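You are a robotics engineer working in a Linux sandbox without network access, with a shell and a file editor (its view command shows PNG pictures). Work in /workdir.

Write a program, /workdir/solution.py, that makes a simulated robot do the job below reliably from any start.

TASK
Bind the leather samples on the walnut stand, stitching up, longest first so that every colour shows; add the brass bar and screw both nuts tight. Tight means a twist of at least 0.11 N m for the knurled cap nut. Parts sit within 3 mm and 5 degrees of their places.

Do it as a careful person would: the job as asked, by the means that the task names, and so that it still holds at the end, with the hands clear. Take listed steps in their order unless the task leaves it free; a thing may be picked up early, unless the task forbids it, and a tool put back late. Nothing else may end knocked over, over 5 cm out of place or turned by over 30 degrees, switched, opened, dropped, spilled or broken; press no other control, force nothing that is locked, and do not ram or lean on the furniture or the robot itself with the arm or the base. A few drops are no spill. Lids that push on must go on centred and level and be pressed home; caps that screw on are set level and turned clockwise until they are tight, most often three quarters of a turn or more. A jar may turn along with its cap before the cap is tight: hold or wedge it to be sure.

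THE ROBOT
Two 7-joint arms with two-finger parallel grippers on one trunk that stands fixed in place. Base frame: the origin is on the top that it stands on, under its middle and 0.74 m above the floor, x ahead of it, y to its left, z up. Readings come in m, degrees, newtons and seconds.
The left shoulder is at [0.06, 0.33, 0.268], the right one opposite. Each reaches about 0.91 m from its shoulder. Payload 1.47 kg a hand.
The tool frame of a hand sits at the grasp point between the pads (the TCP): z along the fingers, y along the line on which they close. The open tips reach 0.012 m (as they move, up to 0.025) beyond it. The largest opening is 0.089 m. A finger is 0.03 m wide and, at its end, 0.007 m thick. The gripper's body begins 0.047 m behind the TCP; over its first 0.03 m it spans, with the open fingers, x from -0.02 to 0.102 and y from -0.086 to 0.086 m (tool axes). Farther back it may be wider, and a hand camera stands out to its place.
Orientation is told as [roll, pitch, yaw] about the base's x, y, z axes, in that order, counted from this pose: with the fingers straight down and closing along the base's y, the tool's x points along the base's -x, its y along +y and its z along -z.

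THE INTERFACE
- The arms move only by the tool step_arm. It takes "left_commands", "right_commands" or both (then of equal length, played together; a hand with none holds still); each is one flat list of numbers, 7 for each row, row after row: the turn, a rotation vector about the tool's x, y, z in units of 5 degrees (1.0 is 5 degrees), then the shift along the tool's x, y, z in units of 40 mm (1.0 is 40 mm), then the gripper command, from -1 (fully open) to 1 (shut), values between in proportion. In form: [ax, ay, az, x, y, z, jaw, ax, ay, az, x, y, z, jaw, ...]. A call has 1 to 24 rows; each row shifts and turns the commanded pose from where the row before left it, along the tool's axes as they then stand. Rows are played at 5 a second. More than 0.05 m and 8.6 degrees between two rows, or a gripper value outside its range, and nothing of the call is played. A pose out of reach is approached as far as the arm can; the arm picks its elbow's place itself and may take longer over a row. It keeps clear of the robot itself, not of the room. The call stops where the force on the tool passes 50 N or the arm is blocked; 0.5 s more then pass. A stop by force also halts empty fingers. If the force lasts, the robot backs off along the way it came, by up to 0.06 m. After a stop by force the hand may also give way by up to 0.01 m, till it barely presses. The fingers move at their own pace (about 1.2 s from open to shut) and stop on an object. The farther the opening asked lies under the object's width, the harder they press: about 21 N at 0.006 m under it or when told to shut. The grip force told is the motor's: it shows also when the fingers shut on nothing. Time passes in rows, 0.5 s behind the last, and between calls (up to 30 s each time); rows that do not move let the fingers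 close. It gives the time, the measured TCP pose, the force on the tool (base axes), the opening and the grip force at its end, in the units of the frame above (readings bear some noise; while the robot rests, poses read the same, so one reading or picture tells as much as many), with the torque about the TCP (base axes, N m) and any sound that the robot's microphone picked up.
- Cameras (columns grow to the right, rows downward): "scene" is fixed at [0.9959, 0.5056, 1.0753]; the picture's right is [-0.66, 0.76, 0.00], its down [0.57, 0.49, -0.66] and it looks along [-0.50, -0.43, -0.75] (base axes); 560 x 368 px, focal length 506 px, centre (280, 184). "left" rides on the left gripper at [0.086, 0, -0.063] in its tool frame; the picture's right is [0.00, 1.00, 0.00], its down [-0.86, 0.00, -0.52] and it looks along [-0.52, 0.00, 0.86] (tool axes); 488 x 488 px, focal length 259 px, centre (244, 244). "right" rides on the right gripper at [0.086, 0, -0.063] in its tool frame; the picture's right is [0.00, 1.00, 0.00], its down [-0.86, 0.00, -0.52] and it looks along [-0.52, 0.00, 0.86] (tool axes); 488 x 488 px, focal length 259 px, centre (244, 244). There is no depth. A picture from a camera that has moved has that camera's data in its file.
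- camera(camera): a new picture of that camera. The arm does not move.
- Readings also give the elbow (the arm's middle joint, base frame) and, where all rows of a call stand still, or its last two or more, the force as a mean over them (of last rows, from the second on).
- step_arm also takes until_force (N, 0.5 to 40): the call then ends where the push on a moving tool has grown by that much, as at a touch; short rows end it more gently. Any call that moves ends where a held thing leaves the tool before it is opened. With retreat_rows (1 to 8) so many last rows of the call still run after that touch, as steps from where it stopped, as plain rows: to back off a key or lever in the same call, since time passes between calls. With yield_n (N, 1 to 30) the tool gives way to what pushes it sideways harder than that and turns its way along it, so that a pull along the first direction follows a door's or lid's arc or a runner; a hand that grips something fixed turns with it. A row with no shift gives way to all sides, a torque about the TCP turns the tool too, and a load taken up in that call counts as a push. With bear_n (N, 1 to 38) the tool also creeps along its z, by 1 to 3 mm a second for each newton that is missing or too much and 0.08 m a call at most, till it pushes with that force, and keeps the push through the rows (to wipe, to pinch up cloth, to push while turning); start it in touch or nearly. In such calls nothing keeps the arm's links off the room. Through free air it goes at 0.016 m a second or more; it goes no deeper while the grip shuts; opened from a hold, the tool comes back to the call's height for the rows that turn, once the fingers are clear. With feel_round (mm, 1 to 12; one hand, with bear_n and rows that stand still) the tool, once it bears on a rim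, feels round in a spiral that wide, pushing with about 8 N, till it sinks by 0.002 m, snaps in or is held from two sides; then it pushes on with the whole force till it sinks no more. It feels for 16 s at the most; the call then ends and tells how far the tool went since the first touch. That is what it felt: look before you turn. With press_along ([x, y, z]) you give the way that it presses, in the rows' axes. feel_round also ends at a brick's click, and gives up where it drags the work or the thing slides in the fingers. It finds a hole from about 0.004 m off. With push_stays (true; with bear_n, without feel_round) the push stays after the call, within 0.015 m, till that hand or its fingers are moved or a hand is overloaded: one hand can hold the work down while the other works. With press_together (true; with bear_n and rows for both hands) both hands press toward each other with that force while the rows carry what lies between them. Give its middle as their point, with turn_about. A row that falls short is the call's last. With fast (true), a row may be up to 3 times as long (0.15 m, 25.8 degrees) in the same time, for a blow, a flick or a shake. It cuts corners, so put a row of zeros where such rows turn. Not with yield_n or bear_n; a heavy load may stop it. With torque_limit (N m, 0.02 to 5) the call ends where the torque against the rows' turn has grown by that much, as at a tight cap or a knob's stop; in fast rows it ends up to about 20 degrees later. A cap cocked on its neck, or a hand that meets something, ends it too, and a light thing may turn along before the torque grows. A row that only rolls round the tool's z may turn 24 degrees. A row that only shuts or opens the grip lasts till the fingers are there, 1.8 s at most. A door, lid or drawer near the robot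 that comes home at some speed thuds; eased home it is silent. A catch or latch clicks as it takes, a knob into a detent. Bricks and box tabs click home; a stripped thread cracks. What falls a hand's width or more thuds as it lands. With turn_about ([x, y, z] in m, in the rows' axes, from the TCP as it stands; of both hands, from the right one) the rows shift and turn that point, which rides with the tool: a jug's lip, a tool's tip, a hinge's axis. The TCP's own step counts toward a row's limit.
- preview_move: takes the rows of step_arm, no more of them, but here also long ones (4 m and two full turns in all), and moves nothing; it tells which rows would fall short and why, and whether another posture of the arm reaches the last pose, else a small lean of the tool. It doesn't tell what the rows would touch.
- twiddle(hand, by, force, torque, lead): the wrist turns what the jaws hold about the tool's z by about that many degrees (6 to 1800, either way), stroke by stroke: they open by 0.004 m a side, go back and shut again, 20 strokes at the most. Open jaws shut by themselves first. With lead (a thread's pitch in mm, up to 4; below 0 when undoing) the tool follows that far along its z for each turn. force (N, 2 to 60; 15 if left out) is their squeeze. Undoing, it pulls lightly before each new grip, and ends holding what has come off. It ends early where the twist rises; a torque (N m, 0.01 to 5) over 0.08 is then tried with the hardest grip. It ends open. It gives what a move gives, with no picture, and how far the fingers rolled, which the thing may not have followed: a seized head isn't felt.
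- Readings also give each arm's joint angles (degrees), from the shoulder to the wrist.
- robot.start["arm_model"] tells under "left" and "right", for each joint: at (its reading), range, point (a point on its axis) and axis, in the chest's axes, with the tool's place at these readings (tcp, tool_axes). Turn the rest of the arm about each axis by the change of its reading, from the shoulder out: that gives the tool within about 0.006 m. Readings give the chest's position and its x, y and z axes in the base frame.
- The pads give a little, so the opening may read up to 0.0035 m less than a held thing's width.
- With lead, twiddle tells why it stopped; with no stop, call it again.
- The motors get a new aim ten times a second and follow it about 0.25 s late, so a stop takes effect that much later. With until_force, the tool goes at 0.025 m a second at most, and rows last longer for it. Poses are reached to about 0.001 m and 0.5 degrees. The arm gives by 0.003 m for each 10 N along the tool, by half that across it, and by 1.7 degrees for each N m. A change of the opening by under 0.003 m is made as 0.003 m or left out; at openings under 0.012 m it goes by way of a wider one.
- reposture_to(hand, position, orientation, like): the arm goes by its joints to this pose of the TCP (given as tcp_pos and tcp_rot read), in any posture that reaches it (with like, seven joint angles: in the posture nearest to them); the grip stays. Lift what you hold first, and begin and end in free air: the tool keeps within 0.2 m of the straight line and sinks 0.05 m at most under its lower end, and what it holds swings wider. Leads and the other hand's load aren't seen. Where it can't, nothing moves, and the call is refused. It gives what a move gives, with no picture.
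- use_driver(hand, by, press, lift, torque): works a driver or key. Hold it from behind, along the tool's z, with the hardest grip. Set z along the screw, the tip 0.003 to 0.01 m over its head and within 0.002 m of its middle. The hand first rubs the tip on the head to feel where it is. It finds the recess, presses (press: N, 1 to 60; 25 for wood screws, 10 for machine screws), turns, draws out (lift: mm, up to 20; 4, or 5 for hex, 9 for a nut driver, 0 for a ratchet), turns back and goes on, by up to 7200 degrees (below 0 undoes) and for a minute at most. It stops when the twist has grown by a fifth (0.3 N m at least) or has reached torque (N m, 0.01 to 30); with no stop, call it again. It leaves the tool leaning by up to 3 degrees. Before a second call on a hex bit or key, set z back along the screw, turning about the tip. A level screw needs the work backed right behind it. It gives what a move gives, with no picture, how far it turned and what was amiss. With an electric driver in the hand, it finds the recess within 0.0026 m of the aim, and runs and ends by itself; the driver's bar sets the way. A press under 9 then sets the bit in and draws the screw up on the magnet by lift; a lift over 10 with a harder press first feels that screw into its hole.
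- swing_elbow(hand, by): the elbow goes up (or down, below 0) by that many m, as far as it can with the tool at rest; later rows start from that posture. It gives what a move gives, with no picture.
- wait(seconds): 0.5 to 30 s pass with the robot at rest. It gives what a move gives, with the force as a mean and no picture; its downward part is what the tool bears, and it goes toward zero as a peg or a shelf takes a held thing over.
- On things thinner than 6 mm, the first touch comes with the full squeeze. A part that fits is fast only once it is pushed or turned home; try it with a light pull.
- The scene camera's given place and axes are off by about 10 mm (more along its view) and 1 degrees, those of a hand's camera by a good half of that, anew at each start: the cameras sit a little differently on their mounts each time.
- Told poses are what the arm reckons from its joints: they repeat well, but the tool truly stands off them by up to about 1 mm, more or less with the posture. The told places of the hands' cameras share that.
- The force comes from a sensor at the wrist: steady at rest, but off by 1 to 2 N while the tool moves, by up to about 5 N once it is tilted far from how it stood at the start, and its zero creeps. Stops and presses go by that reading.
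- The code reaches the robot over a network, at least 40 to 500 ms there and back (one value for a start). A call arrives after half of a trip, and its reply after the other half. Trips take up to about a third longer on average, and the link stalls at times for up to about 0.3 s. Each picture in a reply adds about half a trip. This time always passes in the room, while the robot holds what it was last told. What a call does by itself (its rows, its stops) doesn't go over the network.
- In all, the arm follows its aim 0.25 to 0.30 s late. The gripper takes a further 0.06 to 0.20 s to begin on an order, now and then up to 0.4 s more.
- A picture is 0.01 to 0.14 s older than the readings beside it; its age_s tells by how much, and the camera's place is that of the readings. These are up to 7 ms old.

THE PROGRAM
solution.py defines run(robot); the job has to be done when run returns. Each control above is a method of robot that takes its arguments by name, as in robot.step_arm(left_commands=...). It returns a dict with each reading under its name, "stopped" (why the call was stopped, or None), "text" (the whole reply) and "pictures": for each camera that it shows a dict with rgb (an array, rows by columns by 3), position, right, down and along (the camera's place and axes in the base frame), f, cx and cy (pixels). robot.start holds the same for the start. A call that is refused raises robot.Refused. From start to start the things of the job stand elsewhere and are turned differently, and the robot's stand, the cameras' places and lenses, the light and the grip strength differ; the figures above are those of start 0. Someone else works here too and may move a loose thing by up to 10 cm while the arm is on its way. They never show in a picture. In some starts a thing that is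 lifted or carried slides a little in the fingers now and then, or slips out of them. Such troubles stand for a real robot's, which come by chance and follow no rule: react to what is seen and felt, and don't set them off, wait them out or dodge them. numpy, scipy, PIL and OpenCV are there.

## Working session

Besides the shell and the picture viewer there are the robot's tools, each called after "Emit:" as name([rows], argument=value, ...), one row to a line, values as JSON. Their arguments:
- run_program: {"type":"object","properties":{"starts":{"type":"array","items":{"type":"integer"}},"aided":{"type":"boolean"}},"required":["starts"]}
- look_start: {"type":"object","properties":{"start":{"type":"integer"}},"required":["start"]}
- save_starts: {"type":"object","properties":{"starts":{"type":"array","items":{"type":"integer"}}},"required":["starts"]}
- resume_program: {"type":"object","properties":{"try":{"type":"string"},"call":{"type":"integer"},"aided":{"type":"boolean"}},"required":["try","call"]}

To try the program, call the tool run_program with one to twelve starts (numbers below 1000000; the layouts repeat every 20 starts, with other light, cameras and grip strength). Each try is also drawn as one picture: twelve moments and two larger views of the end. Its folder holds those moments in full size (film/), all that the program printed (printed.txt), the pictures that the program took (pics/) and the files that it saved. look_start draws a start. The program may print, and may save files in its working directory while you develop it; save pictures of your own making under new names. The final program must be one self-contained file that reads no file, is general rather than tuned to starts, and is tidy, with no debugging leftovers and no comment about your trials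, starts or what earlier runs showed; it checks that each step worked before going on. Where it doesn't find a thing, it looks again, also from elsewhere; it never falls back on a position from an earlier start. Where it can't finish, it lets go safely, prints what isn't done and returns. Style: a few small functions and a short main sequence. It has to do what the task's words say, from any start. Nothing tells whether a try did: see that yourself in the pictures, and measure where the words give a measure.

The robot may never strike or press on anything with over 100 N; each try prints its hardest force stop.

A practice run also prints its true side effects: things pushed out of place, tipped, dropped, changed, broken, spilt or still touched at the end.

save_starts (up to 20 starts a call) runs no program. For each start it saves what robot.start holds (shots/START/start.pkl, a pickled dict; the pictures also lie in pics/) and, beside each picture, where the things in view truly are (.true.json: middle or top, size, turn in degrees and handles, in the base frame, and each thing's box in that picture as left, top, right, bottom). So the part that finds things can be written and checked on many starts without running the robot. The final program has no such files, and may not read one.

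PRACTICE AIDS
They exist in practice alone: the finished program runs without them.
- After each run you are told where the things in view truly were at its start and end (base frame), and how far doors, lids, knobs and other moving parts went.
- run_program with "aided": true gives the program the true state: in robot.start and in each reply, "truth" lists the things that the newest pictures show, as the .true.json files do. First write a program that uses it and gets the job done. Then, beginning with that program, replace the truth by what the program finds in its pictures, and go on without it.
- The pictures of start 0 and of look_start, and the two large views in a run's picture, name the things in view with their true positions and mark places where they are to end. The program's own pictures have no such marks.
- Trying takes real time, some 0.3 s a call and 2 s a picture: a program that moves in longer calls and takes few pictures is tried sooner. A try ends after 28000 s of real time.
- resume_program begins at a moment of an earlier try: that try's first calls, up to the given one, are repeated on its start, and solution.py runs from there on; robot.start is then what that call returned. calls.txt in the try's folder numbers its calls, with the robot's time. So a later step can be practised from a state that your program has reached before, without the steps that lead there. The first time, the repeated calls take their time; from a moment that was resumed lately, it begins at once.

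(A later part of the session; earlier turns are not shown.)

```bash
cd /workdir && cat src/i_job.py
```

```text
# ---------------------------------------------------------------- picking up and putting down

def inspect_spots(bench, part):
    """Takes a close look at each brass-coloured spot, the likeliest first, until one turns out to be the part."""
    for spot in sorted(bench.spots, key=lambda spot: (spot.frame[2, 3] > 0.035, abs(2 * spot.half.max() - part.size) // 0.015)):
        found = part.sightings(bench.look_round(spot.frame[:3, 3], part.size), spot.frame[:3, 3])
        part.frame, _ = best(sighting for sighting in found if bench.sunk(part, sighting[0]) < 0.007)
        if part.frame is not None:
            return bench.spots.remove(min(bench.spots, key=lambda other: distance(other.frame, part.box().frame)))


def locate(bench, part):
    """Makes sure of where the part lies; a sample that is missing is looked for all round where it was last."""
    if part.frame is None and isinstance(part, Sample):
        bench.find_samples(bench.look_round(part.near, 0.14, count=4), [part])
    elif part.frame is None:
        inspect_spots(bench, part)
    if part.frame is None:
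        raise Trouble(f"{part.name} is not to be seen")
    depth = bench.sunk(part, part.frame)
    if -0.004 < depth < 0.007 and tilt(part.frame) % 179 < 2:
        part.frame = shift(z=depth + 0.0005 * isinstance(part, Nut)) @ part.frame


def backed(tool):
    """The pose from which the fingers go down round a part."""
    return shift(*0.03 * unit((0, 0, 1) - tool[2, 1] * tool[:3, 1])) @ tool


def lift_needed(bench, part, hold):
    """How much higher the hand has to stay to close on the part without touching anything else."""
    tool, core = part.frame @ hold.pose, part.box(-0.6 * part.body.half * abs(hold.pose[:3, 1]))
    gape = part.gape(hold.width)
    hand = [box for opening in {gape, max(gape - 0.03, hold.width), hold.width} for box in hand_boxes(tool, opening)]
    return max(0, headroom(hand, bench.things(part) + OUT_OF_BOUNDS + [core], 0.0008))


def hand_cost(tool, opening):
    """The cost of a hand that leans, or that comes near the things beside the table."""
    return tilt(tool @ DOWN) / 45 + 2 * (headroom(hand_boxes(tool, opening), MARGINS) > 0)


def grasps(bench, part, holds):
    """Those of the holds that the part's neighbours allow, with their full cost."""
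    for hold in holds:
        tool = part.frame @ hold.pose
        if tilt(tool @ DOWN) < 62 and abs(tool[2, 1]) < 0.6:
            lift = lift_needed(bench, part, hold)
            pad = Box(tool, (-0.0135, 0.0135), (0, 0), (0, finger_reach(hold.width)))
            if headroom([pad], [part.box(-part.rounding)]) > lift + 0.0013:
                yield hold._replace(cost=hold.cost + 300 * lift + hand_cost(tool, hold.width))


def plans_to_bind(bench, part):
    """Grasps from which the part can go straight to its place; a nut is first squeezed crosswise to centre it."""
    found = [[hold] for hold in grasps(bench, part, [hold for hold in part.holds() if hold.pitch == 0 and part.suits(hold)])]
    if isinstance(part, Nut):
        found = [[first, hold] for (first,), (hold,) in itertools.product(found, found) if abs(first.pose[:3, 1] @ hold.pose[:3, 1]) < 0.1]
    return [(holds[-1].cost, [part.frame @ hold.pose for hold in holds] + [part.seat(bench.stand, holds[-1].pose)], holds) for holds in found]


def least_tip(part, hold):
    """How far the part has to be tipped at the least, when it is put down from this hold to fall upright."""
    for tip in sorted(part.tips, key=abs):
        frame = turn(*tip * hold.pose[:3, 1])
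        room = lowest(hand_boxes(frame @ hold.pose, hold.width)[:1]) - lowest([part.body.moved(frame)])
        if tilt(frame @ hold.pose @ DOWN) < 62 and room > 2 * part.body.half[2]:
            return abs(tip)
    return 120


def plans_to_shift(bench, part):
    """Grasps from which the part can be put down elsewhere, the more nearly upright the better."""
    return [(hold.cost + least_tip(part, hold) / 10, [part.frame @ hold.pose], [hold]) for hold in grasps(bench, part, part.holds())]


def plan_by_foot(bench, part):
    """A grasp for a part hard by an arm's foot, which that arm reaches only narrowly and from a plain posture."""
    arm = bench.arms[int(part.frame[1, 3] < 0)]
    bench.take_up(arm)
    bench.park()
    arm.reposture(arm.poised(arm.polar(part.frame[:3, 3])[1] / 2, 180))
    return bench.choose(plans_to_shift(bench, part), FULLY_OPEN, narrowly=True)


def squeeze(bench, part, hold):
    """Goes down round the part and closes the fingers on it."""
    arm, tool = bench.arm, shift(z=min(lift_needed(bench, part, hold), 0.015)) @ part.frame @ hold.pose
    if arm.move(backed(tool)):
        arm.lower(tool, force=6, step=0.01)
    if distance(arm.tool, tool) > 0.003:
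        raise Trouble(f"something is in the way of the fingers at {part.name}")
    if not arm.clasp(hold.width):
        raise Trouble(f"the fingers did not close on {part.name}")
    off_middle = (inv(arm.tool) @ part.box().frame)[1, 3]
    part.frame = shift(*-off_middle * arm.tool[:3, 1]) @ part.frame


def pick_up(bench, part, holds):
    """Takes the part, unless a last look shows that it lies otherwise than was thought."""
    arm, thought = bench.arm, part.frame
    bench.travel(backed(part.frame @ holds[0].pose), part.gape(holds[0].width))
    if not part.follow(arm.look().behind(bench.stack())):
        part.frame = None
        raise Trouble(f"{part.name} is not where it was")
    if distance(part.frame, thought) > 0.006 or np.linalg.norm(turn_between(part.frame, thought)) > 5:
        return False
    part.misses += 1
    for hold, following in zip(holds, holds[1:]):
        squeeze(bench, part, hold)
        arm.release()
        arm.back_off()
        bench.travel(backed(part.frame @ following.pose), part.gape(following.width))
    squeeze(bench, part, holds[-1])
    arm.load, arm.held = part, inv(arm.tool) @ part.frame
    part.frame, part.lay, part.misses, part.slid = None, part.frame, 0, ()
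    arm.back_off()
    return True


def crowding(bench, part, frame):
    """How closely things stand round the part at this frame, from 0 (nothing near) to 3 (no room)."""
    return sum(headroom([part.body.moved(frame, room * SIDEWAYS)], bench.things(part)) > 0.001 for room in (0.003, 0.015, 0.03))


def rests(bench, part):
    """The poses in which the part can lie on a free pedestal or, if it is of brass, on a board; upright ones cost least."""
    if isinstance(part, Sample):
        places = [box.frame @ shift(*box.half * (along, 0, 1)) @ turn(z=yaw)
                  for board in bench.boards for box in board.pedestals() for along in (-0.3, 0, 0.3) for yaw in (0, 180)]
    else:
        places = [board.frame @ shift(x, y, BOARD_THICK) @ turn(z=yaw) for board in bench.boards
                  for x in (0.02, 0.06, 0.1) for y in (-0.04, 0.04, 0.07) for yaw in range(0, 360, 30)]
    for place, roll in itertools.product(places, part.rolls):
        frame = place @ shift(z=part.body.half[2]) @ turn(x=roll) @ inv(part.body.frame)
        if (crowded := crowding(bench, part, frame)) < 3:
            yield crowded + 5 * distance(place, MID_TABLE) + roll / 15, frame


def put_down(bench):
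    """Lays what the hand holds on a free place, tipped no more than the hold demands, or else back where it lay."""
    arm, part = bench.arm, bench.arm.load
    plans = [(30, [part.lay @ inv(arm.held)], part.lay)]
    for (cost, rest), tip in itertools.product(rests(bench, part), part.tips):
        frame = rest @ turn(*tip * arm.held[1, :3])
        if tilt(frame @ inv(arm.held) @ DOWN) < 62:
            lying, tipped = part.body.moved(rest).corners(), part.body.moved(frame).corners()
            foot = tipped[:, 2] < tipped[:, 2].min() + 0.001
            frame = shift(*(lying - tipped)[foot].mean(0)[:2], lying[:, 2].min() - tipped[:, 2].min()) @ frame
            tool = frame @ inv(arm.held)
            if headroom(hand_boxes(tool, arm.span), bench.things() + OUT_OF_BOUNDS, -0.001) <= 0:
                plans.append((cost + abs(tip) / 10 + hand_cost(tool, arm.span), [tool], rest))
    plan = bench.choose(plans, arm.span) or bench.choose(plans, arm.span, narrowly=True)
    if not plan:
        raise Trouble(f"there is no place to put {part.name} down")
    bench.travel(shift(z=0.012) @ plan[1][0])
    arm.lower(shift(z=-0.006) @ plan[1][0])
    arm.release()
    if isinstance(part, Sample):
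        part.frame = plan[2]
    else:
        bench.spots.insert(0, part.body.moved(plan[2], 0.005 * SIDEWAYS))


def settled(box, things):
    """The box as it comes to lie on the things, its middle as low as they let it."""
    def slanted(slant):
        return box.moved(shift(*box.frame[:3, 3]) @ turn(*slant) @ shift(*-box.frame[:3, 3]))

    lowest_lie = minimize(lambda slant: headroom([slanted(slant)], things), (0, 0), method="Nelder-Mead",
                          options={"initial_simplex": [(0, 0), (5, 2), (-2, 5)], "xatol": 0.5})
    return slanted(lowest_lie.x).moved(shift(z=lowest_lie.fun))


def course(bench, part, middle, bearing):
    """The poses that the part's middle takes, step by step, when it is slid this way until something stops it."""
    box, step = part.body.moved(middle @ inv(part.body.frame), -0.003 * SIDEWAYS), 0.005 * turn(z=bearing)[:2, 0]
    things = [thing for thing in bench.things() + OUT_OF_BOUNDS + MARGINS if lowest([thing]) < middle[2, 3] + 0.005]
    box = settled(box, things)
    for _ in range(40):
        yield box.frame
        face = box.frame[:3, abs(box.frame[2, :3]).argmax()]
        box = box.moved(shift(*step, max(0, -step @ face[:2] / face[2])))
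        if headroom([box], things) > 0.0015 or (box.frame[:2, 3] > np.maximum(SAFE_FROM_EDGE, middle[:2, 3] + 1e-4)).any():
            return
        box = settled(box, things)


def awkwardness(bench, part, middle):
    """How hard the part would be to pick up, with some room to spare, if its middle came to lie so."""
    part = copy.copy(part)
    part.frame = middle @ inv(part.body.frame)
    roomy = (hold._replace(width=hold.width + 0.008) for hold in part.holds() if hold.pitch == 0)
    choices = len(list(itertools.islice(grasps(bench, part, roomy), 6)))
    hemmed_in = max(0, 0.2 - distance(middle, bench.stand @ STAND.frame))
    remote = 2 * distance(middle, MID_TABLE) + 15 * max(0, 0.2 - np.linalg.norm(from_foot(middle)))
    return (3 + 60 * middle[2, 3] + 12 * hemmed_in) / (1 + choices) + remote + incline(middle) / 60


def slides(bench, part, middle, bearing):
    """The ways to slide the part in this direction: their cost, the fingers' first and last pose, their path and whether they bear down."""
    starts = [(incline(middle) / 25, tool, True) for tool in part.presses(middle)] + [(0.8, tool, False) for tool in part.pushes(middle, bearing)]
    frames, results, free, found = [], [5], range(len(starts)), {}
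    for frame in course(bench, part, middle, bearing):
        frames.append(frame)
        if len(frames) % 2 == 0:
            continue
        ways = [shift(*(frame - frames[0])[:3, 3]) for frame in frames]
        climb, level = max(way[2, 3] for way in ways), shift(*ways[-1][:2, 3])
        free = [k for k in free if (starts[k][2] or climb < 0.0015) and bench.is_free((ways[-1] if starts[k][2] else level) @ starts[k][1], 0, 0)]
        if not free:
            break
        if len(ways) > 1:
            results.append(awkwardness(bench, part, frame))
            cost = 0.7 * results[-1] + 0.3 * results[-2] + 4 * abs(distance(level, HERE) - 0.02) + 450 * max(0, climb - 0.001)
            found.update({k: (cost, ways if starts[k][2] else [HERE, level]) for k in free if k not in found or cost < found[k][0]})
    again = sum(max(0, 1.5 - abs(wrap(bearing - earlier)) / 40) for earlier in part.slid)
    for k, (cost, ways) in found.items():
        extra, tool, bears = starts[k]
        yield cost + extra + again + tilt(tool @ DOWN) / 80, [tool, ways[-1] @ tool], ways, bears


def drag(bench, part):
    """Slides a part that the fingers cannot get round to where they can, bearing on it or pushing it, and looks for it anew."""
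    middle, part.frame, part.misses = part.box().frame, None, 0
    walls = [bench.stand] + [board.frame for board in bench.boards]
    bearings = [*heading(middle) + np.arange(0, 360, 15), *(heading(wall) + back for wall in walls for back in (0, 180))]
    plan = bench.choose([way for bearing in bearings for way in slides(bench, part, middle, bearing)], 0.001)
    if not plan:
        raise Trouble(f"{part.name} is out of reach")
    arm, (_, (start, _), ways, bears) = bench.arm, plan
    bench.travel(shift(z=0.025) @ start, 0.001)
    arm.lower(shift(z=-0.005 * bears) @ start, step=0.005)
    options = {"bear_n": 4, "press_along": (-start[2, :3]).tolist()} if bears else {"until_force": 6}
    arm.move(*(way @ arm.aim for way in ways[1:]), step=0.004, **options)
    part.near = (ways[-1] @ middle)[:3, 3]
    part.slid += (np.degrees(np.arctan2(*ways[-1][1::-1, 3])),)
    arm.back_off()
    bench.park()
    bench.survey()


def fetch(bench, part):
    """Picks the part up; if it lies badly, it is first laid out better."""
    for _ in range(6):
        locate(bench, part)
        opening = part.gape(max(width for _, _, width in part.anchors))
        direct = bench.choose(plans_to_bind(bench, part), opening)
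        plan = direct or bench.choose(plans_to_shift(bench, part), opening)
        if not plan and opening == FULLY_OPEN:
            plan = plan_by_foot(bench, part)
        if not plan or part.misses > 1:
            drag(bench, part)
        elif pick_up(bench, part, plan[2]):
            if direct:
                return
            put_down(bench)
    raise Trouble(f"{part.name} does not come to lie well")


# ---------------------------------------------------------------- binding

NUDGES = 0.001 * np.array([(0, 0), (0, 0), (1, 0), (-1, 0), (0.5, 1), (-0.5, -1), (-0.5, 1), (0.5, -1)])


def hover(bench):
    """Holds the load just before the posts and measures the stand, and a plate in the fingers, in one picture."""
    arm, part = bench.arm, bench.arm.load
    seat = part.seat(bench.stand, inv(arm.held))
    bench.travel(shift(*-0.03 * seat[:2, 0], POST_TOP + 0.018 - part.place[2, 3]) @ seat)
    view = arm.look()
    if isinstance(part, Plate):
        arm.held = inv(view.tool) @ part.in_fingers(view, view.tool @ arm.held)
    bench.refit_stand(view)
    return part.seat(bench.stand, inv(arm.held))


def thread(bench, plate):
    """Lowers the held plate over the posts and lets go once it is down."""
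    arm, over_posts = bench.arm, POST_TOP + plate.thick - plate.place[2, 3]
    for nudge in NUDGES:
        seat = shift(*nudge) @ hover(bench)
        arm.settle(shift(z=over_posts + 0.002) @ seat)
        if arm.lower(shift(z=over_posts - 0.006) @ seat) and arm.lower(shift(z=0.006) @ seat, force=6, step=0.01):
            arm.lower(shift(z=-0.003) @ seat)
        elif plate is bench.bar:
            arm.feel_round(3)
        arm.check_load()
        if (arm.tool - seat)[2, 3] < 0.008:
            return arm.release()
    raise Trouble(f"{plate.name} does not go over the posts")


def shows_in_place(bench, plate):
    """Looks at the stand, a second time if need be, to see whether the plate lies on top of the stack."""
    for height in (0.115, 0.135):
        tools = [bench.stand @ shift(plate.end) @ turn(z=yaw) @ shift(0.07, 0, height) @ DOWN for yaw in (0, 180)]
        plan = bench.choose([(0, [tool]) for tool in tools], FULLY_OPEN)
        if plan and plate.is_on(bench.stand, bench.look_from(plan[1][0]), bench.posts()):
            return True
    return False


def feels_in_place(bench, part, play=PLAY):
    """Goes down round the part's place on the stand and tells whether the fingers close on it there."""
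    plan = bench.choose([(0, [part.seat(bench.stand, part.grip)])], part.across + play)
    if not plan:
        return False
    bench.travel(backed(plan[1][0]), part.across + play)
    bench.refit_stand(bench.arm.look())
    found = bench.arm.lower(part.seat(bench.stand, part.grip), force=6, step=0.01) and bench.arm.clasp(part.across)
    bench.arm.release()
    return found


def square_up(bench):
    """Squeezes the free ends of the long samples into line, for the holes leave them some play."""
    if not feels_in_place(bench, bench.samples[0], 2 * PLAY):
        print("The stack could not be squared up.")


def bind(bench, plate):
    if not (plate.tried and shows_in_place(bench, plate) and (plate is not bench.bar or feels_in_place(bench, plate))):
        fetch(bench, plate)
        plate.tried = True
        thread(bench, plate)
        if not shows_in_place(bench, plate):
            raise Trouble(f"{plate.name} does not show on the stack")
    plate.frame = None
    bench.bound.append(plate)


def touch_post(arm, above):
    """Lowers the held nut from this pose until it touches; tells at what height."""
    arm.settle(above)
    arm.lower(shift(z=-0.018) @ above)
    arm.check_load()
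    return arm.tool[2, 3]


def start_nut(bench, nut):
    """Feels for the post's top beside the bore, then for the place where the nut sinks over it."""
    arm = bench.arm
    for nudge in ((0, 0), (0.003, 0), (-0.003, 0), (0, 0.003)):
        seat = shift(*nudge) @ hover(bench)
        post = seat[2, 3] + POST_TOP - nut.place[2, 3]
        top = touch_post(arm, shift(*0.0035 * seat[:2, 1], post + 0.007 - seat[2, 3]) @ seat)
        arm.move(shift(z=0.003) @ arm.aim)
        top = max(top, touch_post(arm, shift(z=top + 0.003 - seat[2, 3]) @ seat))
        if top < post - 0.006:
            raise Trouble("the post is not where it seemed")
        if top - arm.tool[2, 3] < 0.003:
            arm.feel_round(4)
        arm.check_load()
        if 0.003 <= top - arm.tool[2, 3] < 0.007 and np.hypot(*(arm.tool - seat)[:2, 3]) < 0.009:
            nut.turned = 0
            return
        arm.move(shift(z=top + 0.008 - arm.aim[2, 3]) @ arm.aim, step=0.005)
    raise Trouble(f"{nut.name} does not go onto its post")


def stroke(arm, nut, goal):
    """Grips the nut and turns it toward the goal; tells whether the twist against that rose far enough."""
    idle, start = arm.twist, arm.tool
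    if not arm.clasp(nut.size):
        raise Trouble(f"{nut.name} fell off its post")
    arm.move(goal, torque_limit=FIRM)
    nut.turned += turn_between(start, arm.tool)[2]
    return arm.has_hold() and ("torque" in (arm.stopped or "") or abs(arm.twist - idle) > TIGHT)


def tighten(bench, nut):
    """Runs the nut down stroke by stroke, until it has twice in a row resisted with more than the twist asked for."""
    arm, seat, firm = bench.arm, nut.seat(bench.stand, nut.grip), 0
    middle = pose(seat[:3, :3], arm.tool[:3, 3]) @ turn(z=arm.sense * (arm.winding(seat) - 75))
    for _ in range(45):
        firm = firm + 1 if stroke(arm, nut, middle @ turn(z=STROKE / 2)) else 0
        arm.grip(nut.size + 0.009)
        arm.load = None
        if firm == 2:
            break
        if arm.elbow[0] < WALL + 0.1:
            arm.raise_elbow()
        middle = middle @ shift(z=min(THREAD_PITCH * STROKE / 360, (middle - seat)[2, 3]))
        arm.move(middle @ turn(z=-STROKE / 2))
    else:
        raise Trouble(f"{nut.name} does not get tight")
    if nut.turned < 900:
        arm.use("twiddle", by=-nut.turned - 360, lead=-1000 * THREAD_PITCH)
        arm.load = nut
        raise Trouble(f"{nut.name} jams high on its post")


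def fasten(bench, nut):
    if not (nut.tried and feels_in_place(bench, nut)):
        fetch(bench, nut)
        nut.tried = True
        start_nut(bench, nut)
    tighten(bench, nut)
    bench.bound.append(nut)


# ---------------------------------------------------------------- the job

def let_go(bench):
    """Puts down what the hand still holds and parks the arm."""
    arm = bench.arm
    arm.rest()
    if not (arm.load and arm.has_hold()):
        arm.load = None
        arm.grip(arm.opening + PLAY)
    arm.back_off()
    if arm.load:
        put_down(bench)
    bench.park()


def persist(bench, step, *arguments):
    """Does a step; after trouble it lets go, looks at everything afresh and tries again."""
    for attempt in range(10):
        bench.doubt = min(attempt / 2, 1.5)
        try:
            if attempt:
                let_go(bench)
            if attempt or not bench.boards:
                bench.survey()
            return step(bench, *arguments)
        except Trouble as trouble:
            reason = trouble
            print(f"Trouble: {reason}.")
    raise reason


def run(robot):
    bench = Bench(robot)
    try:
        for arm in bench.arms[::-1]:
            arm.reposture(arm.home)
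        for sample in bench.samples:
            persist(bench, bind, sample)
        persist(bench, square_up)
        persist(bench, bind, bench.bar)
        for nut in bench.nuts:
            persist(bench, fasten, nut)
        print("The samples are bound and both nuts are tight.")
    except Trouble:
        print("Not done:", ", ".join(part.name for part in bench.parts if part not in bench.bound))
    with contextlib.suppress(Trouble):
        let_go(bench)
```

```bash
cd /workdir && cat src/h_bench.py; cat dev/x14.py; tail -40 runs/048_start14/trace.txt | cut -c1-260
```

```text
# ---------------------------------------------------------------- the bench

TABLE = Box(HERE, (-0.04, 0.52), (-0.29, 0.475), (-0.02, 0))
MID_TABLE, SAFE_FROM_EDGE = shift(0.33), (0.475, 0.375)
BOARD = Box(HERE, (-BOARD_LENGTH / 2, BOARD_LENGTH / 2), (-BOARD_WIDTH / 2, BOARD_WIDTH / 2), (0, BOARD_THICK))
STAND = Box(HERE, (STAND_BACK, STAND_FRONT), (-STAND_HALF, STAND_HALF), (0, STAND_TOP))
NAME_PLATE = Box(HERE, (STAND_FRONT, STAND_FRONT + 0.001), (-0.03, 0.03), (0.004, 0.014))
POSTS = [Box(shift(y=y), (-0.003, 0.003), (-0.003, 0.003), (0, POST_TOP)) for y in (-HOLE_Y, HOLE_Y)]
ROBOT = [Box(HERE, (-0.1, 0.08), (-0.028, 0.028), (0, 0.115)), Box(HERE, (-0.025, 0.02), (-0.02, 0.02), (0, 1)),
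         Box(HERE, (-0.05, 0.05), (-0.05, 0.05), (0, 0.05))] + [
         Box(shift(0.06, y), (-0.05, 0.05), (-0.05, 0.05), (0, 0.33)) for y in (-0.33, 0.33)]
OUT_OF_BOUNDS = ROBOT + [Box(HERE, (-1, 1), (-1, 1), (-1, 0)), Box(HERE, (-1, -0.09), (-1, 1), (0, 0.15)),
                         Box(HERE, (-1, WALL), (-1, 1), (0, 1))]
MARGINS = [Box(HERE, (-1, 1), (-1, -0.31), (0, 0.13)), Box(HERE, (-1, 1), (0.45, 1), (0, 0.06)),
           Box(HERE, (-1, -0.045), (-1, 1), (0, 0.15))]
SURVEY = [shift(x, y, 0.19) @ turn(z=10) @ turn(y=pitch) @ DOWN for x, y, pitch in
          ((0.36, 0.04, 25), (0.33, 0.14, 50), (0.36, 0.2, 25), (0.43, 0.34, 25),
           (0.48, 0.2, 25), (0.47, -0.08, 25), (0.34, -0.14, 25), (0.28, -0.13, 28))]


class Board:
    """A board, with a pedestal under the middle of each sample that lay on it."""

    def __init__(self, views, samples):
        yaw = np.median([(heading(sample.frame) + 90) % 180 - 90 for sample in samples])
        middles = [shift(*sample.box().frame[:2, 3]) @ turn(z=heading(sample.frame)) for sample in samples]
        self.frame = shift(*np.mean(middles, 0)[:2, 3]) @ turn(z=yaw)
        self.follow(views)
        self.fixed = [Box(inv(self.frame) @ middle, (0.008 - sample.length / 2, sample.length / 2 - 0.008),
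                          (-0.012, 0.012), (0, SAMPLE_REST - SAMPLE_THICK)) for middle, sample in zip(middles, samples)]

    def follow(self, views):
        frame, support = track(views, board_outline, self.frame, 0.06)
        if support < 0.3:
            raise Trouble("a board is not to be seen")
        self.frame = shift(z=-frame[2, 3]) @ frame

    def pedestals(self):
        return [box.moved(self.frame) for box in self.fixed]


class Bench:
    """The arms, of which one works while the other is parked, and what is known of the things before them."""

    def __init__(self, robot):
        self.arms = [Arm(robot, "left"), Arm(robot, "right")]
        self.arm, self.chance, self.doubt = self.arms[0], np.random.default_rng(0), 0.0
        self.samples = [Sample(number) for number in range(len(SAMPLE_LENGTHS))]
        self.bar, self.nuts = Bar(), [Nut(-1), Nut(1)]
        self.parts = [*self.samples, self.bar, *self.nuts]
        self.stand, self.boards, self.spots, self.bound = None, [], [], []

    def stack(self):
        return [part.body.moved(self.stand @ part.place) for part in self.bound]

    def outline(self, eye):
        """The stand's edges that the stack leaves in sight, and the bar's once it is on."""
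        edges, offset = stand_outline(eye), np.r_[Bar.place[:3, 3], 0, 0, 0]
        for part in self.bound:
            edges = edges[~part.body.moved(part.place).hides(eye, edges[:, :3], 0.0008)]
        return np.vstack([edges, bar_outline(eye - offset[:3]) + offset]) if self.bar in self.bound else edges

    def ground(self):
        """What things can lie on; until the boards are found, a pedestal may be anywhere."""
        boards = [box for board in self.boards for box in [BOARD.moved(board.frame)] + board.pedestals()]
        stand = [STAND.moved(self.stand)] if self.stand is not None else []
        return [TABLE] + (boards or [TABLE.moved(shift(z=SAMPLE_REST - SAMPLE_THICK))]) + stand + self.stack()

    def posts(self):
        return [post.moved(self.stand) for post in POSTS if self.stand is not None]

    def things(self, but=None):
        """Everything on the table, with a little room round it."""
        loose = [part.box() for part in self.parts if part.frame is not None and part is not but]
        return [box.moved(HERE, 0.0015 * SIDEWAYS) for box in self.ground() + self.posts() + loose + self.spots]

    def route(self, arm, start, goal, opening):
        """The path from start to goal, raised as far as it takes to pass over everything."""
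        path, things, heights = arm.sweep(start, goal), self.things(), []
        for tool in path:
            boxes = hand_boxes(tool, opening) + ([arm.load.body.moved(tool @ arm.held)] if arm.load else [])
            heights.append(tool[2, 3] + max(0, headroom(boxes, things, 0.02), headroom(boxes, OUT_OF_BOUNDS + MARGINS)))
        heights = np.max([heights, heights[:1] + heights[:-1], heights[1:] + heights[-1:]], 0)
        heights = np.minimum(np.maximum.accumulate(heights), np.maximum.accumulate(heights[::-1])[::-1])
        return [shift(z=min(height - tool[2, 3], 0.7)) @ tool for tool, height in zip(path, heights)]

    def travel(self, goal, opening=None):
        """Takes the working arm up, across and down to the goal; an empty hand gets the opening once it is up."""
        arm = self.arm
        path = self.route(arm, arm.aim, goal, opening or arm.opening)
        if max(tool[2, 3] for tool in path) > 0.5:
            raise Trouble(f"there is no way for the {arm.side} arm")
        self.follow(path[:1], 0.02)
        if opening:
            arm.open_to(opening)
        self.follow(path, 0.045)
        if distance(arm.aim, goal) > 0.001:
            self.follow([goal], 0.02)

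    def follow(self, path, step):
        arm = self.arm
        arm.glide(path, step)
        arm.check_load()
        if arm.stopped or distance(arm.tool, path[-1]) > 0.012:
            raise Trouble(f"the {arm.side} arm did not get through")

    def park(self):
        if lowest(hand_boxes(self.arm.aim, self.arm.opening)) < POST_TOP + 0.1:
            self.travel(self.arm.home, FULLY_OPEN)
        self.arm.reposture(self.arm.home)

    def take_up(self, arm):
        if arm is not self.arm:
            self.park()
            self.arm = arm

    def choose(self, plans, opening, narrowly=False):
        """The cheapest of the plans (cost, poses, anything) that an arm can follow, with leeway or narrowly; that arm goes to work."""
        def effort(plan, arm):
            rolling = abs(arm.winding(plan[1][0]) - arm.winding(arm.aim)) / 720
            return plan[0] + rolling + 0.6 * (arm is not self.arm) + self.doubt * self.chance.random()

        arms = [self.arm] if self.arm.load else self.arms
        for plan, arm in sorted(itertools.product(plans, arms), key=lambda pair: effort(*pair)):
            legs = list(zip([arm.aim, *plan[1]], plan[1]))
            if arm.comfortable([tool for leg in legs for tool in arm.sweep(*leg)]):
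                routes = [self.route(arm, start, goal, opening) + [goal] for start, goal in legs]
                if arm.comfortable(sum(routes, [])):
                    self.take_up(arm)
                    if arm.can_follow([tool for route in routes for tool in route + ([] if narrowly else leeway(route[-1]))]):
                        return plan
        return None

    def is_free(self, tool, opening, margin):
        return headroom(hand_boxes(tool, opening), self.things() + OUT_OF_BOUNDS + MARGINS, margin) <= 0

    def look_from(self, tool):
        self.travel(tool, FULLY_OPEN)
        return self.arm.look()

    def look_round(self, point, size, count=2):
        """Close pictures of a place, from different sides."""
        plans, views, blockers = [], [], ROBOT + self.stack()
        for reach, pitch, yaw, aside in itertools.product((0.1, 0.15, 0.24), (0, 20, 40), range(0, 360, 30), (0, -0.5, 0.5)):
            tool = turn(z=yaw) @ turn(y=pitch) @ DOWN
            back = -(tool @ CAMERA)[:3, :3] @ unit(np.array([aside, -0.05, 1]))
            tool = shift(*point + (reach + size / 2) * back - (tool @ CAMERA)[:3, 3]) @ tool
            if self.is_free(tool, FULLY_OPEN, 0.01):
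                hidden = [any(box.hides(point + 0.15 * back, point + (0, 0, 0.005), margin) for box in blockers) for margin in (0, 0.008)]
                slant = abs(np.degrees(np.arccos(back[2])) - 30)
                plans.append((12 * reach + abs(aside) / 2 + slant / 15 + 3 * sum(hidden), [tool], back))
        for _ in range(count):
            plan = self.choose(plans, FULLY_OPEN)
            if plan:
                views.append(self.look_from(plan[1][0]).behind(self.stack()))
                plans = [other for other in plans if other[2] @ plan[2] < 0.82]
        return views

    def refit_stand(self, view):
        carried = [self.arm.load.body.moved(view.tool @ self.arm.held)] if self.arm.load else []
        stand, support = track([view], self.outline, self.stand, 0.03, carried)
        if support < 0.3:
            raise Trouble("the stand is not where it was")
        self.stand = stand

    def calibrate(self, arm):
        """Measures how the arm's camera sits, and with it the stand."""
        self.take_up(arm)
        views = [self.look_from(self.stand @ shift(x, 0, 0.14) @ turn(z=yaw * arm.sense) @ DOWN)
                 for x, yaw in ((0.07, 0), (0.03, 0), (0, 40))]
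        fit_mount(arm, views, (0.6, 0.6, 0.6), 0.018)
        stand, support = level_mount(arm, views, self.stand, [])
        if support < 0.4:
            raise Trouble("the stand does not show clearly")
        self.stand = stand

    def survey(self):
        """Finds the stand and every loose thing, each time from a little elsewhere."""
        left, aside = self.arms[0], shift(*self.doubt * self.chance.uniform(-0.02, 0.02, 2))
        self.take_up(left)
        views = [self.look_from(aside @ tool) for tool in SURVEY]
        if not self.boards:
            fit_mount(left, views, (0.6, 0.6, 0.6), 0.018)
        self.find_stand(views)
        if not self.boards:
            for arm in self.arms:
                self.calibrate(arm)
        self.find_parts(views)

    def find_stand(self, views):
        stand, support = track(views, self.outline, self.stand, 0.11) if self.boards else find_stand(views)
        if support < 0.3:
            raise Trouble("the stand is not to be seen")
        self.stand = stand

    def sunk(self, part, frame):
        """How deep the part would lie in the ground or in a loose sample at this frame; below zero, how high above."""
        loose = [sample.box(-0.014 * SIDEWAYS) for sample in self.samples if sample.frame is not None and sample is not part]
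        return headroom([part.body.moved(frame, -0.002 * SIDEWAYS)], [box.moved(HERE, -0.002 * SIDEWAYS) for box in self.ground() + loose])

    def find_samples(self, views, wanted):
        """Looks for these samples where they were, then everywhere; the clearest sighting counts first."""
        views, found = [view.behind(self.stack()) for view in views], []
        for sample in wanted:
            sample.confirm(views)
        for sample in wanted:
            if sample.frame is None:
                found += [(*sighting, sample) for sighting in fit_sample(views, sample.length, functools.partial(self.sunk, sample))]
        for frame, score, sample in sorted(found, key=lambda sighting: -sighting[1]):
            if sample.frame is None and score > 0.28 and -0.021 < self.sunk(sample, frame) < (0.006 if score > 0.48 and tilt(frame) > 2 else 0.0035):
                sample.frame, sample.near = frame, frame[:3, 3]

    def find_parts(self, views):
        for board in self.boards:
            board.follow(views)
        self.find_samples(views, self.samples[len(self.bound):])
        if not self.boards:
            self.find_boards(views)
        for part in [self.bar, *self.nuts]:
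            part.frame = None
        known = [sample.box((0, 0, 0.005)) for sample in self.samples if sample.frame is not None] + self.stack()
        spots = brass_spots(views, self.ground(), known + self.posts() + [NAME_PLATE.moved(self.stand)])
        self.spots = sorted(spots, key=lambda spot: -spot.frame[0, 3])

    def find_boards(self, views):
        if any(sample.frame is None for sample in self.samples):
            raise Trouble("not all samples are to be seen")
        self.boards = [Board(views, [sample for sample in self.samples if side * (sample.frame - self.stand)[1, 3] > 0]) for side in (1, -1)]


def experiment(robot):
    b = Bench(robot)
    for arm in b.arms[::-1]: arm.reposture(arm.home)
    b.survey()
    b.spots = sorted(b.spots, key=lambda s: np.linalg.norm(from_foot(s.frame)))
    nut = b.nuts[1]
    def step(b, nut):
        b.spots = sorted(b.spots, key=lambda s: np.linalg.norm(from_foot(s.frame)))
        fetch(b, nut)
    try: persist(b, step, nut)
    finally: let_go(b)
LIMIT = 350
[ 678.0 #350 cpu  141] park .
[ 702.5 #357 cpu  144]     preview row 24: the arm would meet the robot's body; short by 0.073 m and 0.0 degrees; another posture of the arm reac [16.1 246.5 23.7 | 180.0 30.0 -90.0]
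[ 702.5 #357 cpu  145]   choose 6 -> left NONE
[ 702.5 #357 cpu  145] drag . the second nut @[16.1 255.9 0.5 | 0.0 -0.0 0.0]
[ 702.5 #357 cpu  145]   choose 0 -> left NONE
[ 702.5 #357 cpu  145] >>> Trouble: the second nut is out of reach.
[ 702.5 #357 cpu  145] let_go .
[ 710.1 #360 cpu  145] park .
[ 713.7 #361 cpu  145] >>> Trouble: dev limit.
[ 713.7 #361 cpu  145] let_go .
[ 716.9 #364 cpu  145] park .
[ 717.8 #365 cpu  145] >>> Trouble: dev limit.
[ 717.8 #365 cpu  145] let_go .
[ 720.9 #368 cpu  145] park .
[ 721.9 #369 cpu  145] >>> Trouble: dev limit.
[ 721.9 #369 cpu  145] let_go .
[ 725.0 #372 cpu  145] park .
[ 726.0 #373 cpu  145] >>> Trouble: dev limit.
[ 726.0 #373 cpu  145] let_go .
[ 729.1 #376 cpu  145] park .
[ 730.0 #377 cpu  145] Traceback (most recent call last):
  File "solution.py", line 1792, in run
    try: (G.get('experiment') or _run)(r)
         ~~~~~~~~~~~~~~~~~~~~~~~~~~~~~^^^
  File "solution.py", line 1804, in experiment
    try: persist(b, step, nut)
         ~~~~~~~^^^^^^^^^^^^^^
  File "solution.py", line 1784, in persist
    return _persist(bench, step, *a)
  File "solution.py", line 1662, in persist
    raise reason
  File "solution.py", line 1657, in persist
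    bench.survey()
    ~~~~~~~~~~~~^^
  File "solution.py", line 1787, in _s
    if sum(x[0] != 'note' for x in _state['robot'].log) > G.get('LIMIT', 2200): raise Trouble('dev limit')
                                                                                ^^^^^^^^^^^^^^^^^^^^^^^^^^
<run_path>.Trouble: dev limit

[ 730.0 #377 cpu  145] end
```

```bash
cd /workdir && grep -n "preview\|choose\|plan_by_foot" runs/048_start14/trace.txt | sed -n 1,60p | cut -c1-240; ls runs | tail -12
```

```text
40:[ 141.8 #73 cpu   57]   choose 15 -> left 2.13 [25.1 168.3 40.9 | 180.0 -40.0 150.0]
42:[ 158.9 #80 cpu   57]   choose 3 -> left NONE
46:[ 158.9 #80 cpu   58]   choose 0 -> left NONE
47:[ 158.9 #80 cpu   62]   choose 6 -> left NONE
49:[ 183.9 #87 cpu   66]     preview row 24: the arm would meet the robot's body; short by 0.098 m and 0.0 degrees; another posture of the arm reac [16.6 247.2 23.7 | 180.0 30.0 -90.0]
50:[ 183.9 #87 cpu   67]   choose 6 -> left NONE
52:[ 183.9 #87 cpu   68]   choose 0 -> left NONE
96:[ 239.4 #125 cpu   72]   choose 15 -> left 2.13 [25.0 167.4 40.9 | 180.0 -40.0 150.0]
98:[ 252.7 #130 cpu   72]   choose 3 -> left NONE
102:[ 252.7 #130 cpu   73]   choose 0 -> left NONE
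103:[ 252.7 #130 cpu   77]   choose 5 -> left NONE
105:[ 277.7 #137 cpu   81]     preview row 24: the arm would meet the robot's body; short by 0.086 m and 0.0 degrees; another posture of the arm reac [16.3 247.5 23.7 | 180.0 30.0 -90.0]
106:[ 277.7 #137 cpu   82]   choose 5 -> left NONE
108:[ 277.7 #137 cpu   83]   choose 0 -> left NONE
152:[ 333.8 #176 cpu   93]   choose 15 -> left 2.13 [25.4 168.0 40.9 | 180.0 -40.0 150.0]
154:[ 352.9 #181 cpu   93]   choose 3 -> left NONE
158:[ 352.9 #181 cpu   94]   choose 0 -> left NONE
159:[ 352.9 #181 cpu   98]   choose 6 -> left NONE
161:[ 378.1 #188 cpu  102]     preview row 24: the arm would meet the robot's body; short by 0.085 m and 0.0 degrees; another posture of the arm reac [16.7 247.3 23.7 | 180.0 30.0 -90.0]
162:[ 378.1 #188 cpu  102]   choose 6 -> left NONE
164:[ 378.1 #188 cpu  103]   choose 0 -> left NONE
208:[ 433.9 #227 cpu  107]   choose 15 -> left 2.13 [25.8 167.4 40.9 | 180.0 -40.0 150.0]
210:[ 446.9 #232 cpu  107]   choose 3 -> left NONE
214:[ 446.9 #232 cpu  108]   choose 0 -> left NONE
215:[ 446.9 #232 cpu  113]   choose 5 -> left NONE
217:[ 472.6 #239 cpu  116]     preview row 24: the arm would meet the robot's body; short by 0.089 m and 0.0 degrees; another posture of the arm reac [16.7 247.4 23.7 | 180.0 30.0 -90.0]
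218:[ 472.6 #239 cpu  117]   choose 5 -> left NONE
220:[ 472.6 #239 cpu  118]   choose 0 -> left NONE
264:[ 531.5 #279 cpu  121]   choose 15 -> left 2.13 [25.2 167.5 40.9 | 180.0 -40.0 150.0]
266:[ 544.1 #285 cpu  122]   choose 3 -> left 3.28 [96.5 176.8 136.9 | 180.0 -20.0 60.0]
271:[ 563.1 #291 cpu  123]   choose 0 -> left NONE
272:[ 563.1 #292 cpu  127]     preview row 22: the arm would meet the robot's body; short by 0.098 m and 0.0 degrees; no clear posture reaches the la [20.0 253.5 58.7 | 180.0 30.0 -90.0]
273:[ 563.1 #292 cpu  127]   choose 6 -> left NONE
275:[ 588.2 #299 cpu  131]     preview row 24: the arm would meet the robot's body; short by 0.07 m and 0.0 degrees; another posture of the arm reach [16.3 246.4 23.7 | 180.0 30.0 -90.0]
276:[ 588.2 #299 cpu  131]   choose 6 -> left NONE
278:[ 588.2 #299 cpu  132]   choose 0 -> left NONE
322:[ 645.9 #337 cpu  136]   choose 15 -> left 2.13 [25.3 167.7 40.9 | 180.0 -40.0 150.0]
324:[ 659.1 #343 cpu  136]   choose 3 -> left 3.28 [96.6 177.0 136.9 | 180.0 -20.0 60.0]
329:[ 678.0 #349 cpu  137]   choose 0 -> left NONE
330:[ 678.0 #350 cpu  140]     preview row 22: the arm would meet the robot's body; short by 0.1 m and 0.0 degrees; no clear posture reaches the last [19.8 253.6 58.7 | 180.0 30.0 -90.0]
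331:[ 678.0 #350 cpu  141]   choose 6 -> left NONE
333:[ 702.5 #357 cpu  144]     preview row 24: the arm would meet the robot's body; short by 0.073 m and 0.0 degrees; another posture of the arm reac [16.1 246.5 23.7 | 180.0 30.0 -90.0]
334:[ 702.5 #357 cpu  145]   choose 6 -> left NONE
336:[ 702.5 #357 cpu  145]   choose 0 -> left NONE
046_start18
046_start5
047_start14
047_start21
047_start34
047_start38
047_start54
048_start14
048_start21
048_start38
048_start5
048_start58
```

```bash
cd /workdir && grep -n "preview\|choose\|plan_by_foot\|reposture" runs/047_start14/trace.txt | sed -n 1,60p | cut -c1-240; cat dev/trace.py
```

```text
40:[ 143.5 #75 cpu   62]   choose 18 -> left 2.13 [25.7 166.9 40.9 | 180.0 -40.0 150.0]
42:[ 160.7 #82 cpu   63]   choose 3 -> left NONE
46:[ 160.7 #82 cpu   63]   choose 0 -> left NONE
47:[ 160.7 #82 cpu   67]   choose 5 -> left NONE
49:[ 184.9 #89 cpu   72]     preview row 23: the arm would meet the robot's body; short by 0.004 m and 0.0 degrees; another posture of the arm reac [16.4 247.4 23.7 | 180.0 30.0 -90.0]
50:[ 184.9 #90 cpu   72]     preview row 23: the arm would meet the robot's body; short by 0.007 m and 0.0 degrees; another posture of the arm reac [20.6 241.1 16.8 | 180.0 -60.0 105.0]
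51:[ 184.9 #91 cpu   72]   choose 5 -> left 7.36 [14.0 247.7 23.7 | 180.0 30.0 -105.0]
64:[ 225.6 #115 cpu  111]   choose 300 -> left NONE
65:[ 225.6 #116 cpu  111]   choose 300 -> left 2.24 [323.9 311.9 37.7 | 179.8 29.9 -15.3]
68:[ 272.9 #123 cpu  112]   choose 192 -> left 1.32 [315.1 348.8 47.1 | 180.0 0.0 -90.0]
70:[ 280.1 #128 cpu  113]   choose 97 -> left 1.32 [349.7 314.2 47.1 | 180.0 0.0 180.0]
75:[ 287.0 #134 cpu  114]   choose 48 -> left 0.00 [316.0 314.9 35.7 | 180.0 0.0 180.0] [316.0 314.9 35.7 | 180.0 0.0 -90.0] [424.3 29.5 103.9 | -180.0 -0.0 178.9]
82:[ 314.5 #154 cpu  117]   choose 165 -> left 1.58 [315.2 313.9 35.3 | 179.9 -0.1 -89.9]


# ================================================================ dev tracing
import time as _time, traceback as _tb, builtins as _b
_out = open('trace.txt', 'w')
_state = {'robot': None, 'bench': None}
def T(*a):
    r = _state['robot']
    t = next((x[2]['time'] for x in reversed(r.log) if x[0] != 'note' and 'time' in x[2]), 0) if r else 0
    n = sum(x[0] != 'note' for x in r.log) - 1 if r else 0
    _b.print(f"[{t:6.1f} #{n} cpu{_time.process_time():5.0f}]", *a, file=_out, flush=True)
def print(*a):
    T('>>>', *a); _b.print(*a)
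def _desc(x):
    if isinstance(x, np.bool_): return str(x)
    if isinstance(x, np.ndarray) and x.shape == (4, 4): return show(x)
    if isinstance(x, Part): return x.name + (' @' + show(x.frame) if x.frame is not None else '')
    if isinstance(x, (float, np.floating)): return f'{x:.3f}'
    if isinstance(x, np.ndarray): return str(np.round(x, 3))
    if isinstance(x, tuple): return '(' + ', '.join(_desc(y) for y in x) + ')'
    if isinstance(x, list) and x and isinstance(x[0], tuple) and len(x[0]) == 2: return 'best ' + _desc(best(x))
    if isinstance(x, list): return f'[{len(x)}]'
    if isinstance(x, Arm): return x.side
    if isinstance(x, (Bench, View)) or callable(x): return '.'
    if isinstance(x, Box): return 'box ' + show(x.frame) + str(mm(x.half))
    return str(x)[:60]
def _wrap(owner, name, before=True, after=True, args=True):
    f = owner[name] if isinstance(owner, dict) else getattr(owner, name)
    def g(*a, **k):
        if before: T(name, *([_desc(x) for x in a] if args else []))
        r = f(*a, **k)
        if after: T('  ' + name, '->', _desc(r), *[_desc(x) for x in a if isinstance(x, Part)])
        return r
    if isinstance(owner, dict): owner[name] = g
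    else: setattr(owner, name, g)
G = globals()
for _n in ('bind', 'fasten', 'thread', 'start_nut', 'tighten', 'let_go', 'put_down', 'drag'): _wrap(G, _n, after=False)
for _n in ('locate', 'pick_up', 'hover', 'shows_in_place', 'stitching', 'refit', 'fit_nut', 'fit_bar', 'level_mount', 'find_stand', 'track', 'stroke', 'feels_in_place', 'touch_post'): _wrap(G, _n, before=False)
for _n in ('survey', 'look_round'): _wrap(Bench, _n)
_wrap(Bench, 'park', after=False)
_fr = Arm.feel_round
def _f2(s, m):
    a = s.tool; _fr(s, m); T('    feel_round', show(a), '->', show(s.tool), _state['robot'].log[-1][2]['stopped'])
Arm.feel_round = _f2
_choose = Bench.choose
def _c(s, plans, opening, **k):
    r = _choose(s, plans, opening, **k); T('  choose', len(plans), '->', s.arm.side, *([f'{r[0]:.2f}'] + [show(x) for x in r[1]] if r else ['NONE'])); return r
Bench.choose = _c
_cf = Arm.can_follow
def _cf2(s, path):
    r = _cf(s, path)
    if not r: T('    preview', _state['robot'].log[-1][2]['text'].split('(')[-1][:110], show(path[-1]))
    return r
Arm.can_follow = _cf2
_move = Arm.move
def _m(s, *goals, **k):
    r = _move(s, *goals, **k)
    if not r: T('    stopped', s.side, str(s.stopped)[:70], show(s.tool), 'goal', show(goals[-1]), 'twist', s.twist)
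    return r
Arm.move = _m
_use = Arm.use
def _u(s, skill, **k):
    r = _use(s, skill, **k)
    if skill != 'reposture_to' or r['stopped']: T('    use', skill, k if skill != 'reposture_to' else '', '->', r['stopped'], r.get('fingers rolled'), show(s.tool), mm(s.opening))
    return r
Arm.use = _u
_fp = Bench.find_parts
def _f(s, views):
    _fp(s, views)
    for p in s.samples: 
        if p not in s.bound: T('   ', _desc(p))
    for b in s.spots: T('    spot', _desc(b))
Bench.find_parts = _f
_look = Arm.look
def _l(s):
    v = _look(s); T('    picture', sum(x[0] == 'camera' for x in _state['robot'].log), s.side, show(v.tool)); _state['robot'].note('mount', s.mount); return v
Arm.look = _l
_init = Bench.__init__
def _i(s, robot): _init(s, robot); _state['bench'] = s
Bench.__init__ = _i
_run = run
_persist = persist
def persist(bench, step, *a):
    if sum(x[0] != 'note' for x in _state['robot'].log) > G.get('LIMIT', 2200): raise Trouble('dev limit')
    return _persist(bench, step, *a)
_survey = Bench.survey
def _s(s):
    if sum(x[0] != 'note' for x in _state['robot'].log) > G.get('LIMIT', 2200): raise Trouble('dev limit')
    _survey(s)
Bench.survey = _s
def run(robot):
    _state['robot'] = r = Logger(robot)
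    try: (G.get('experiment') or _run)(r)
    except Exception: T(_tb.format_exc()); _b.print(_tb.format_exc()[-600:])
    finally: T('end'); r.save()
```

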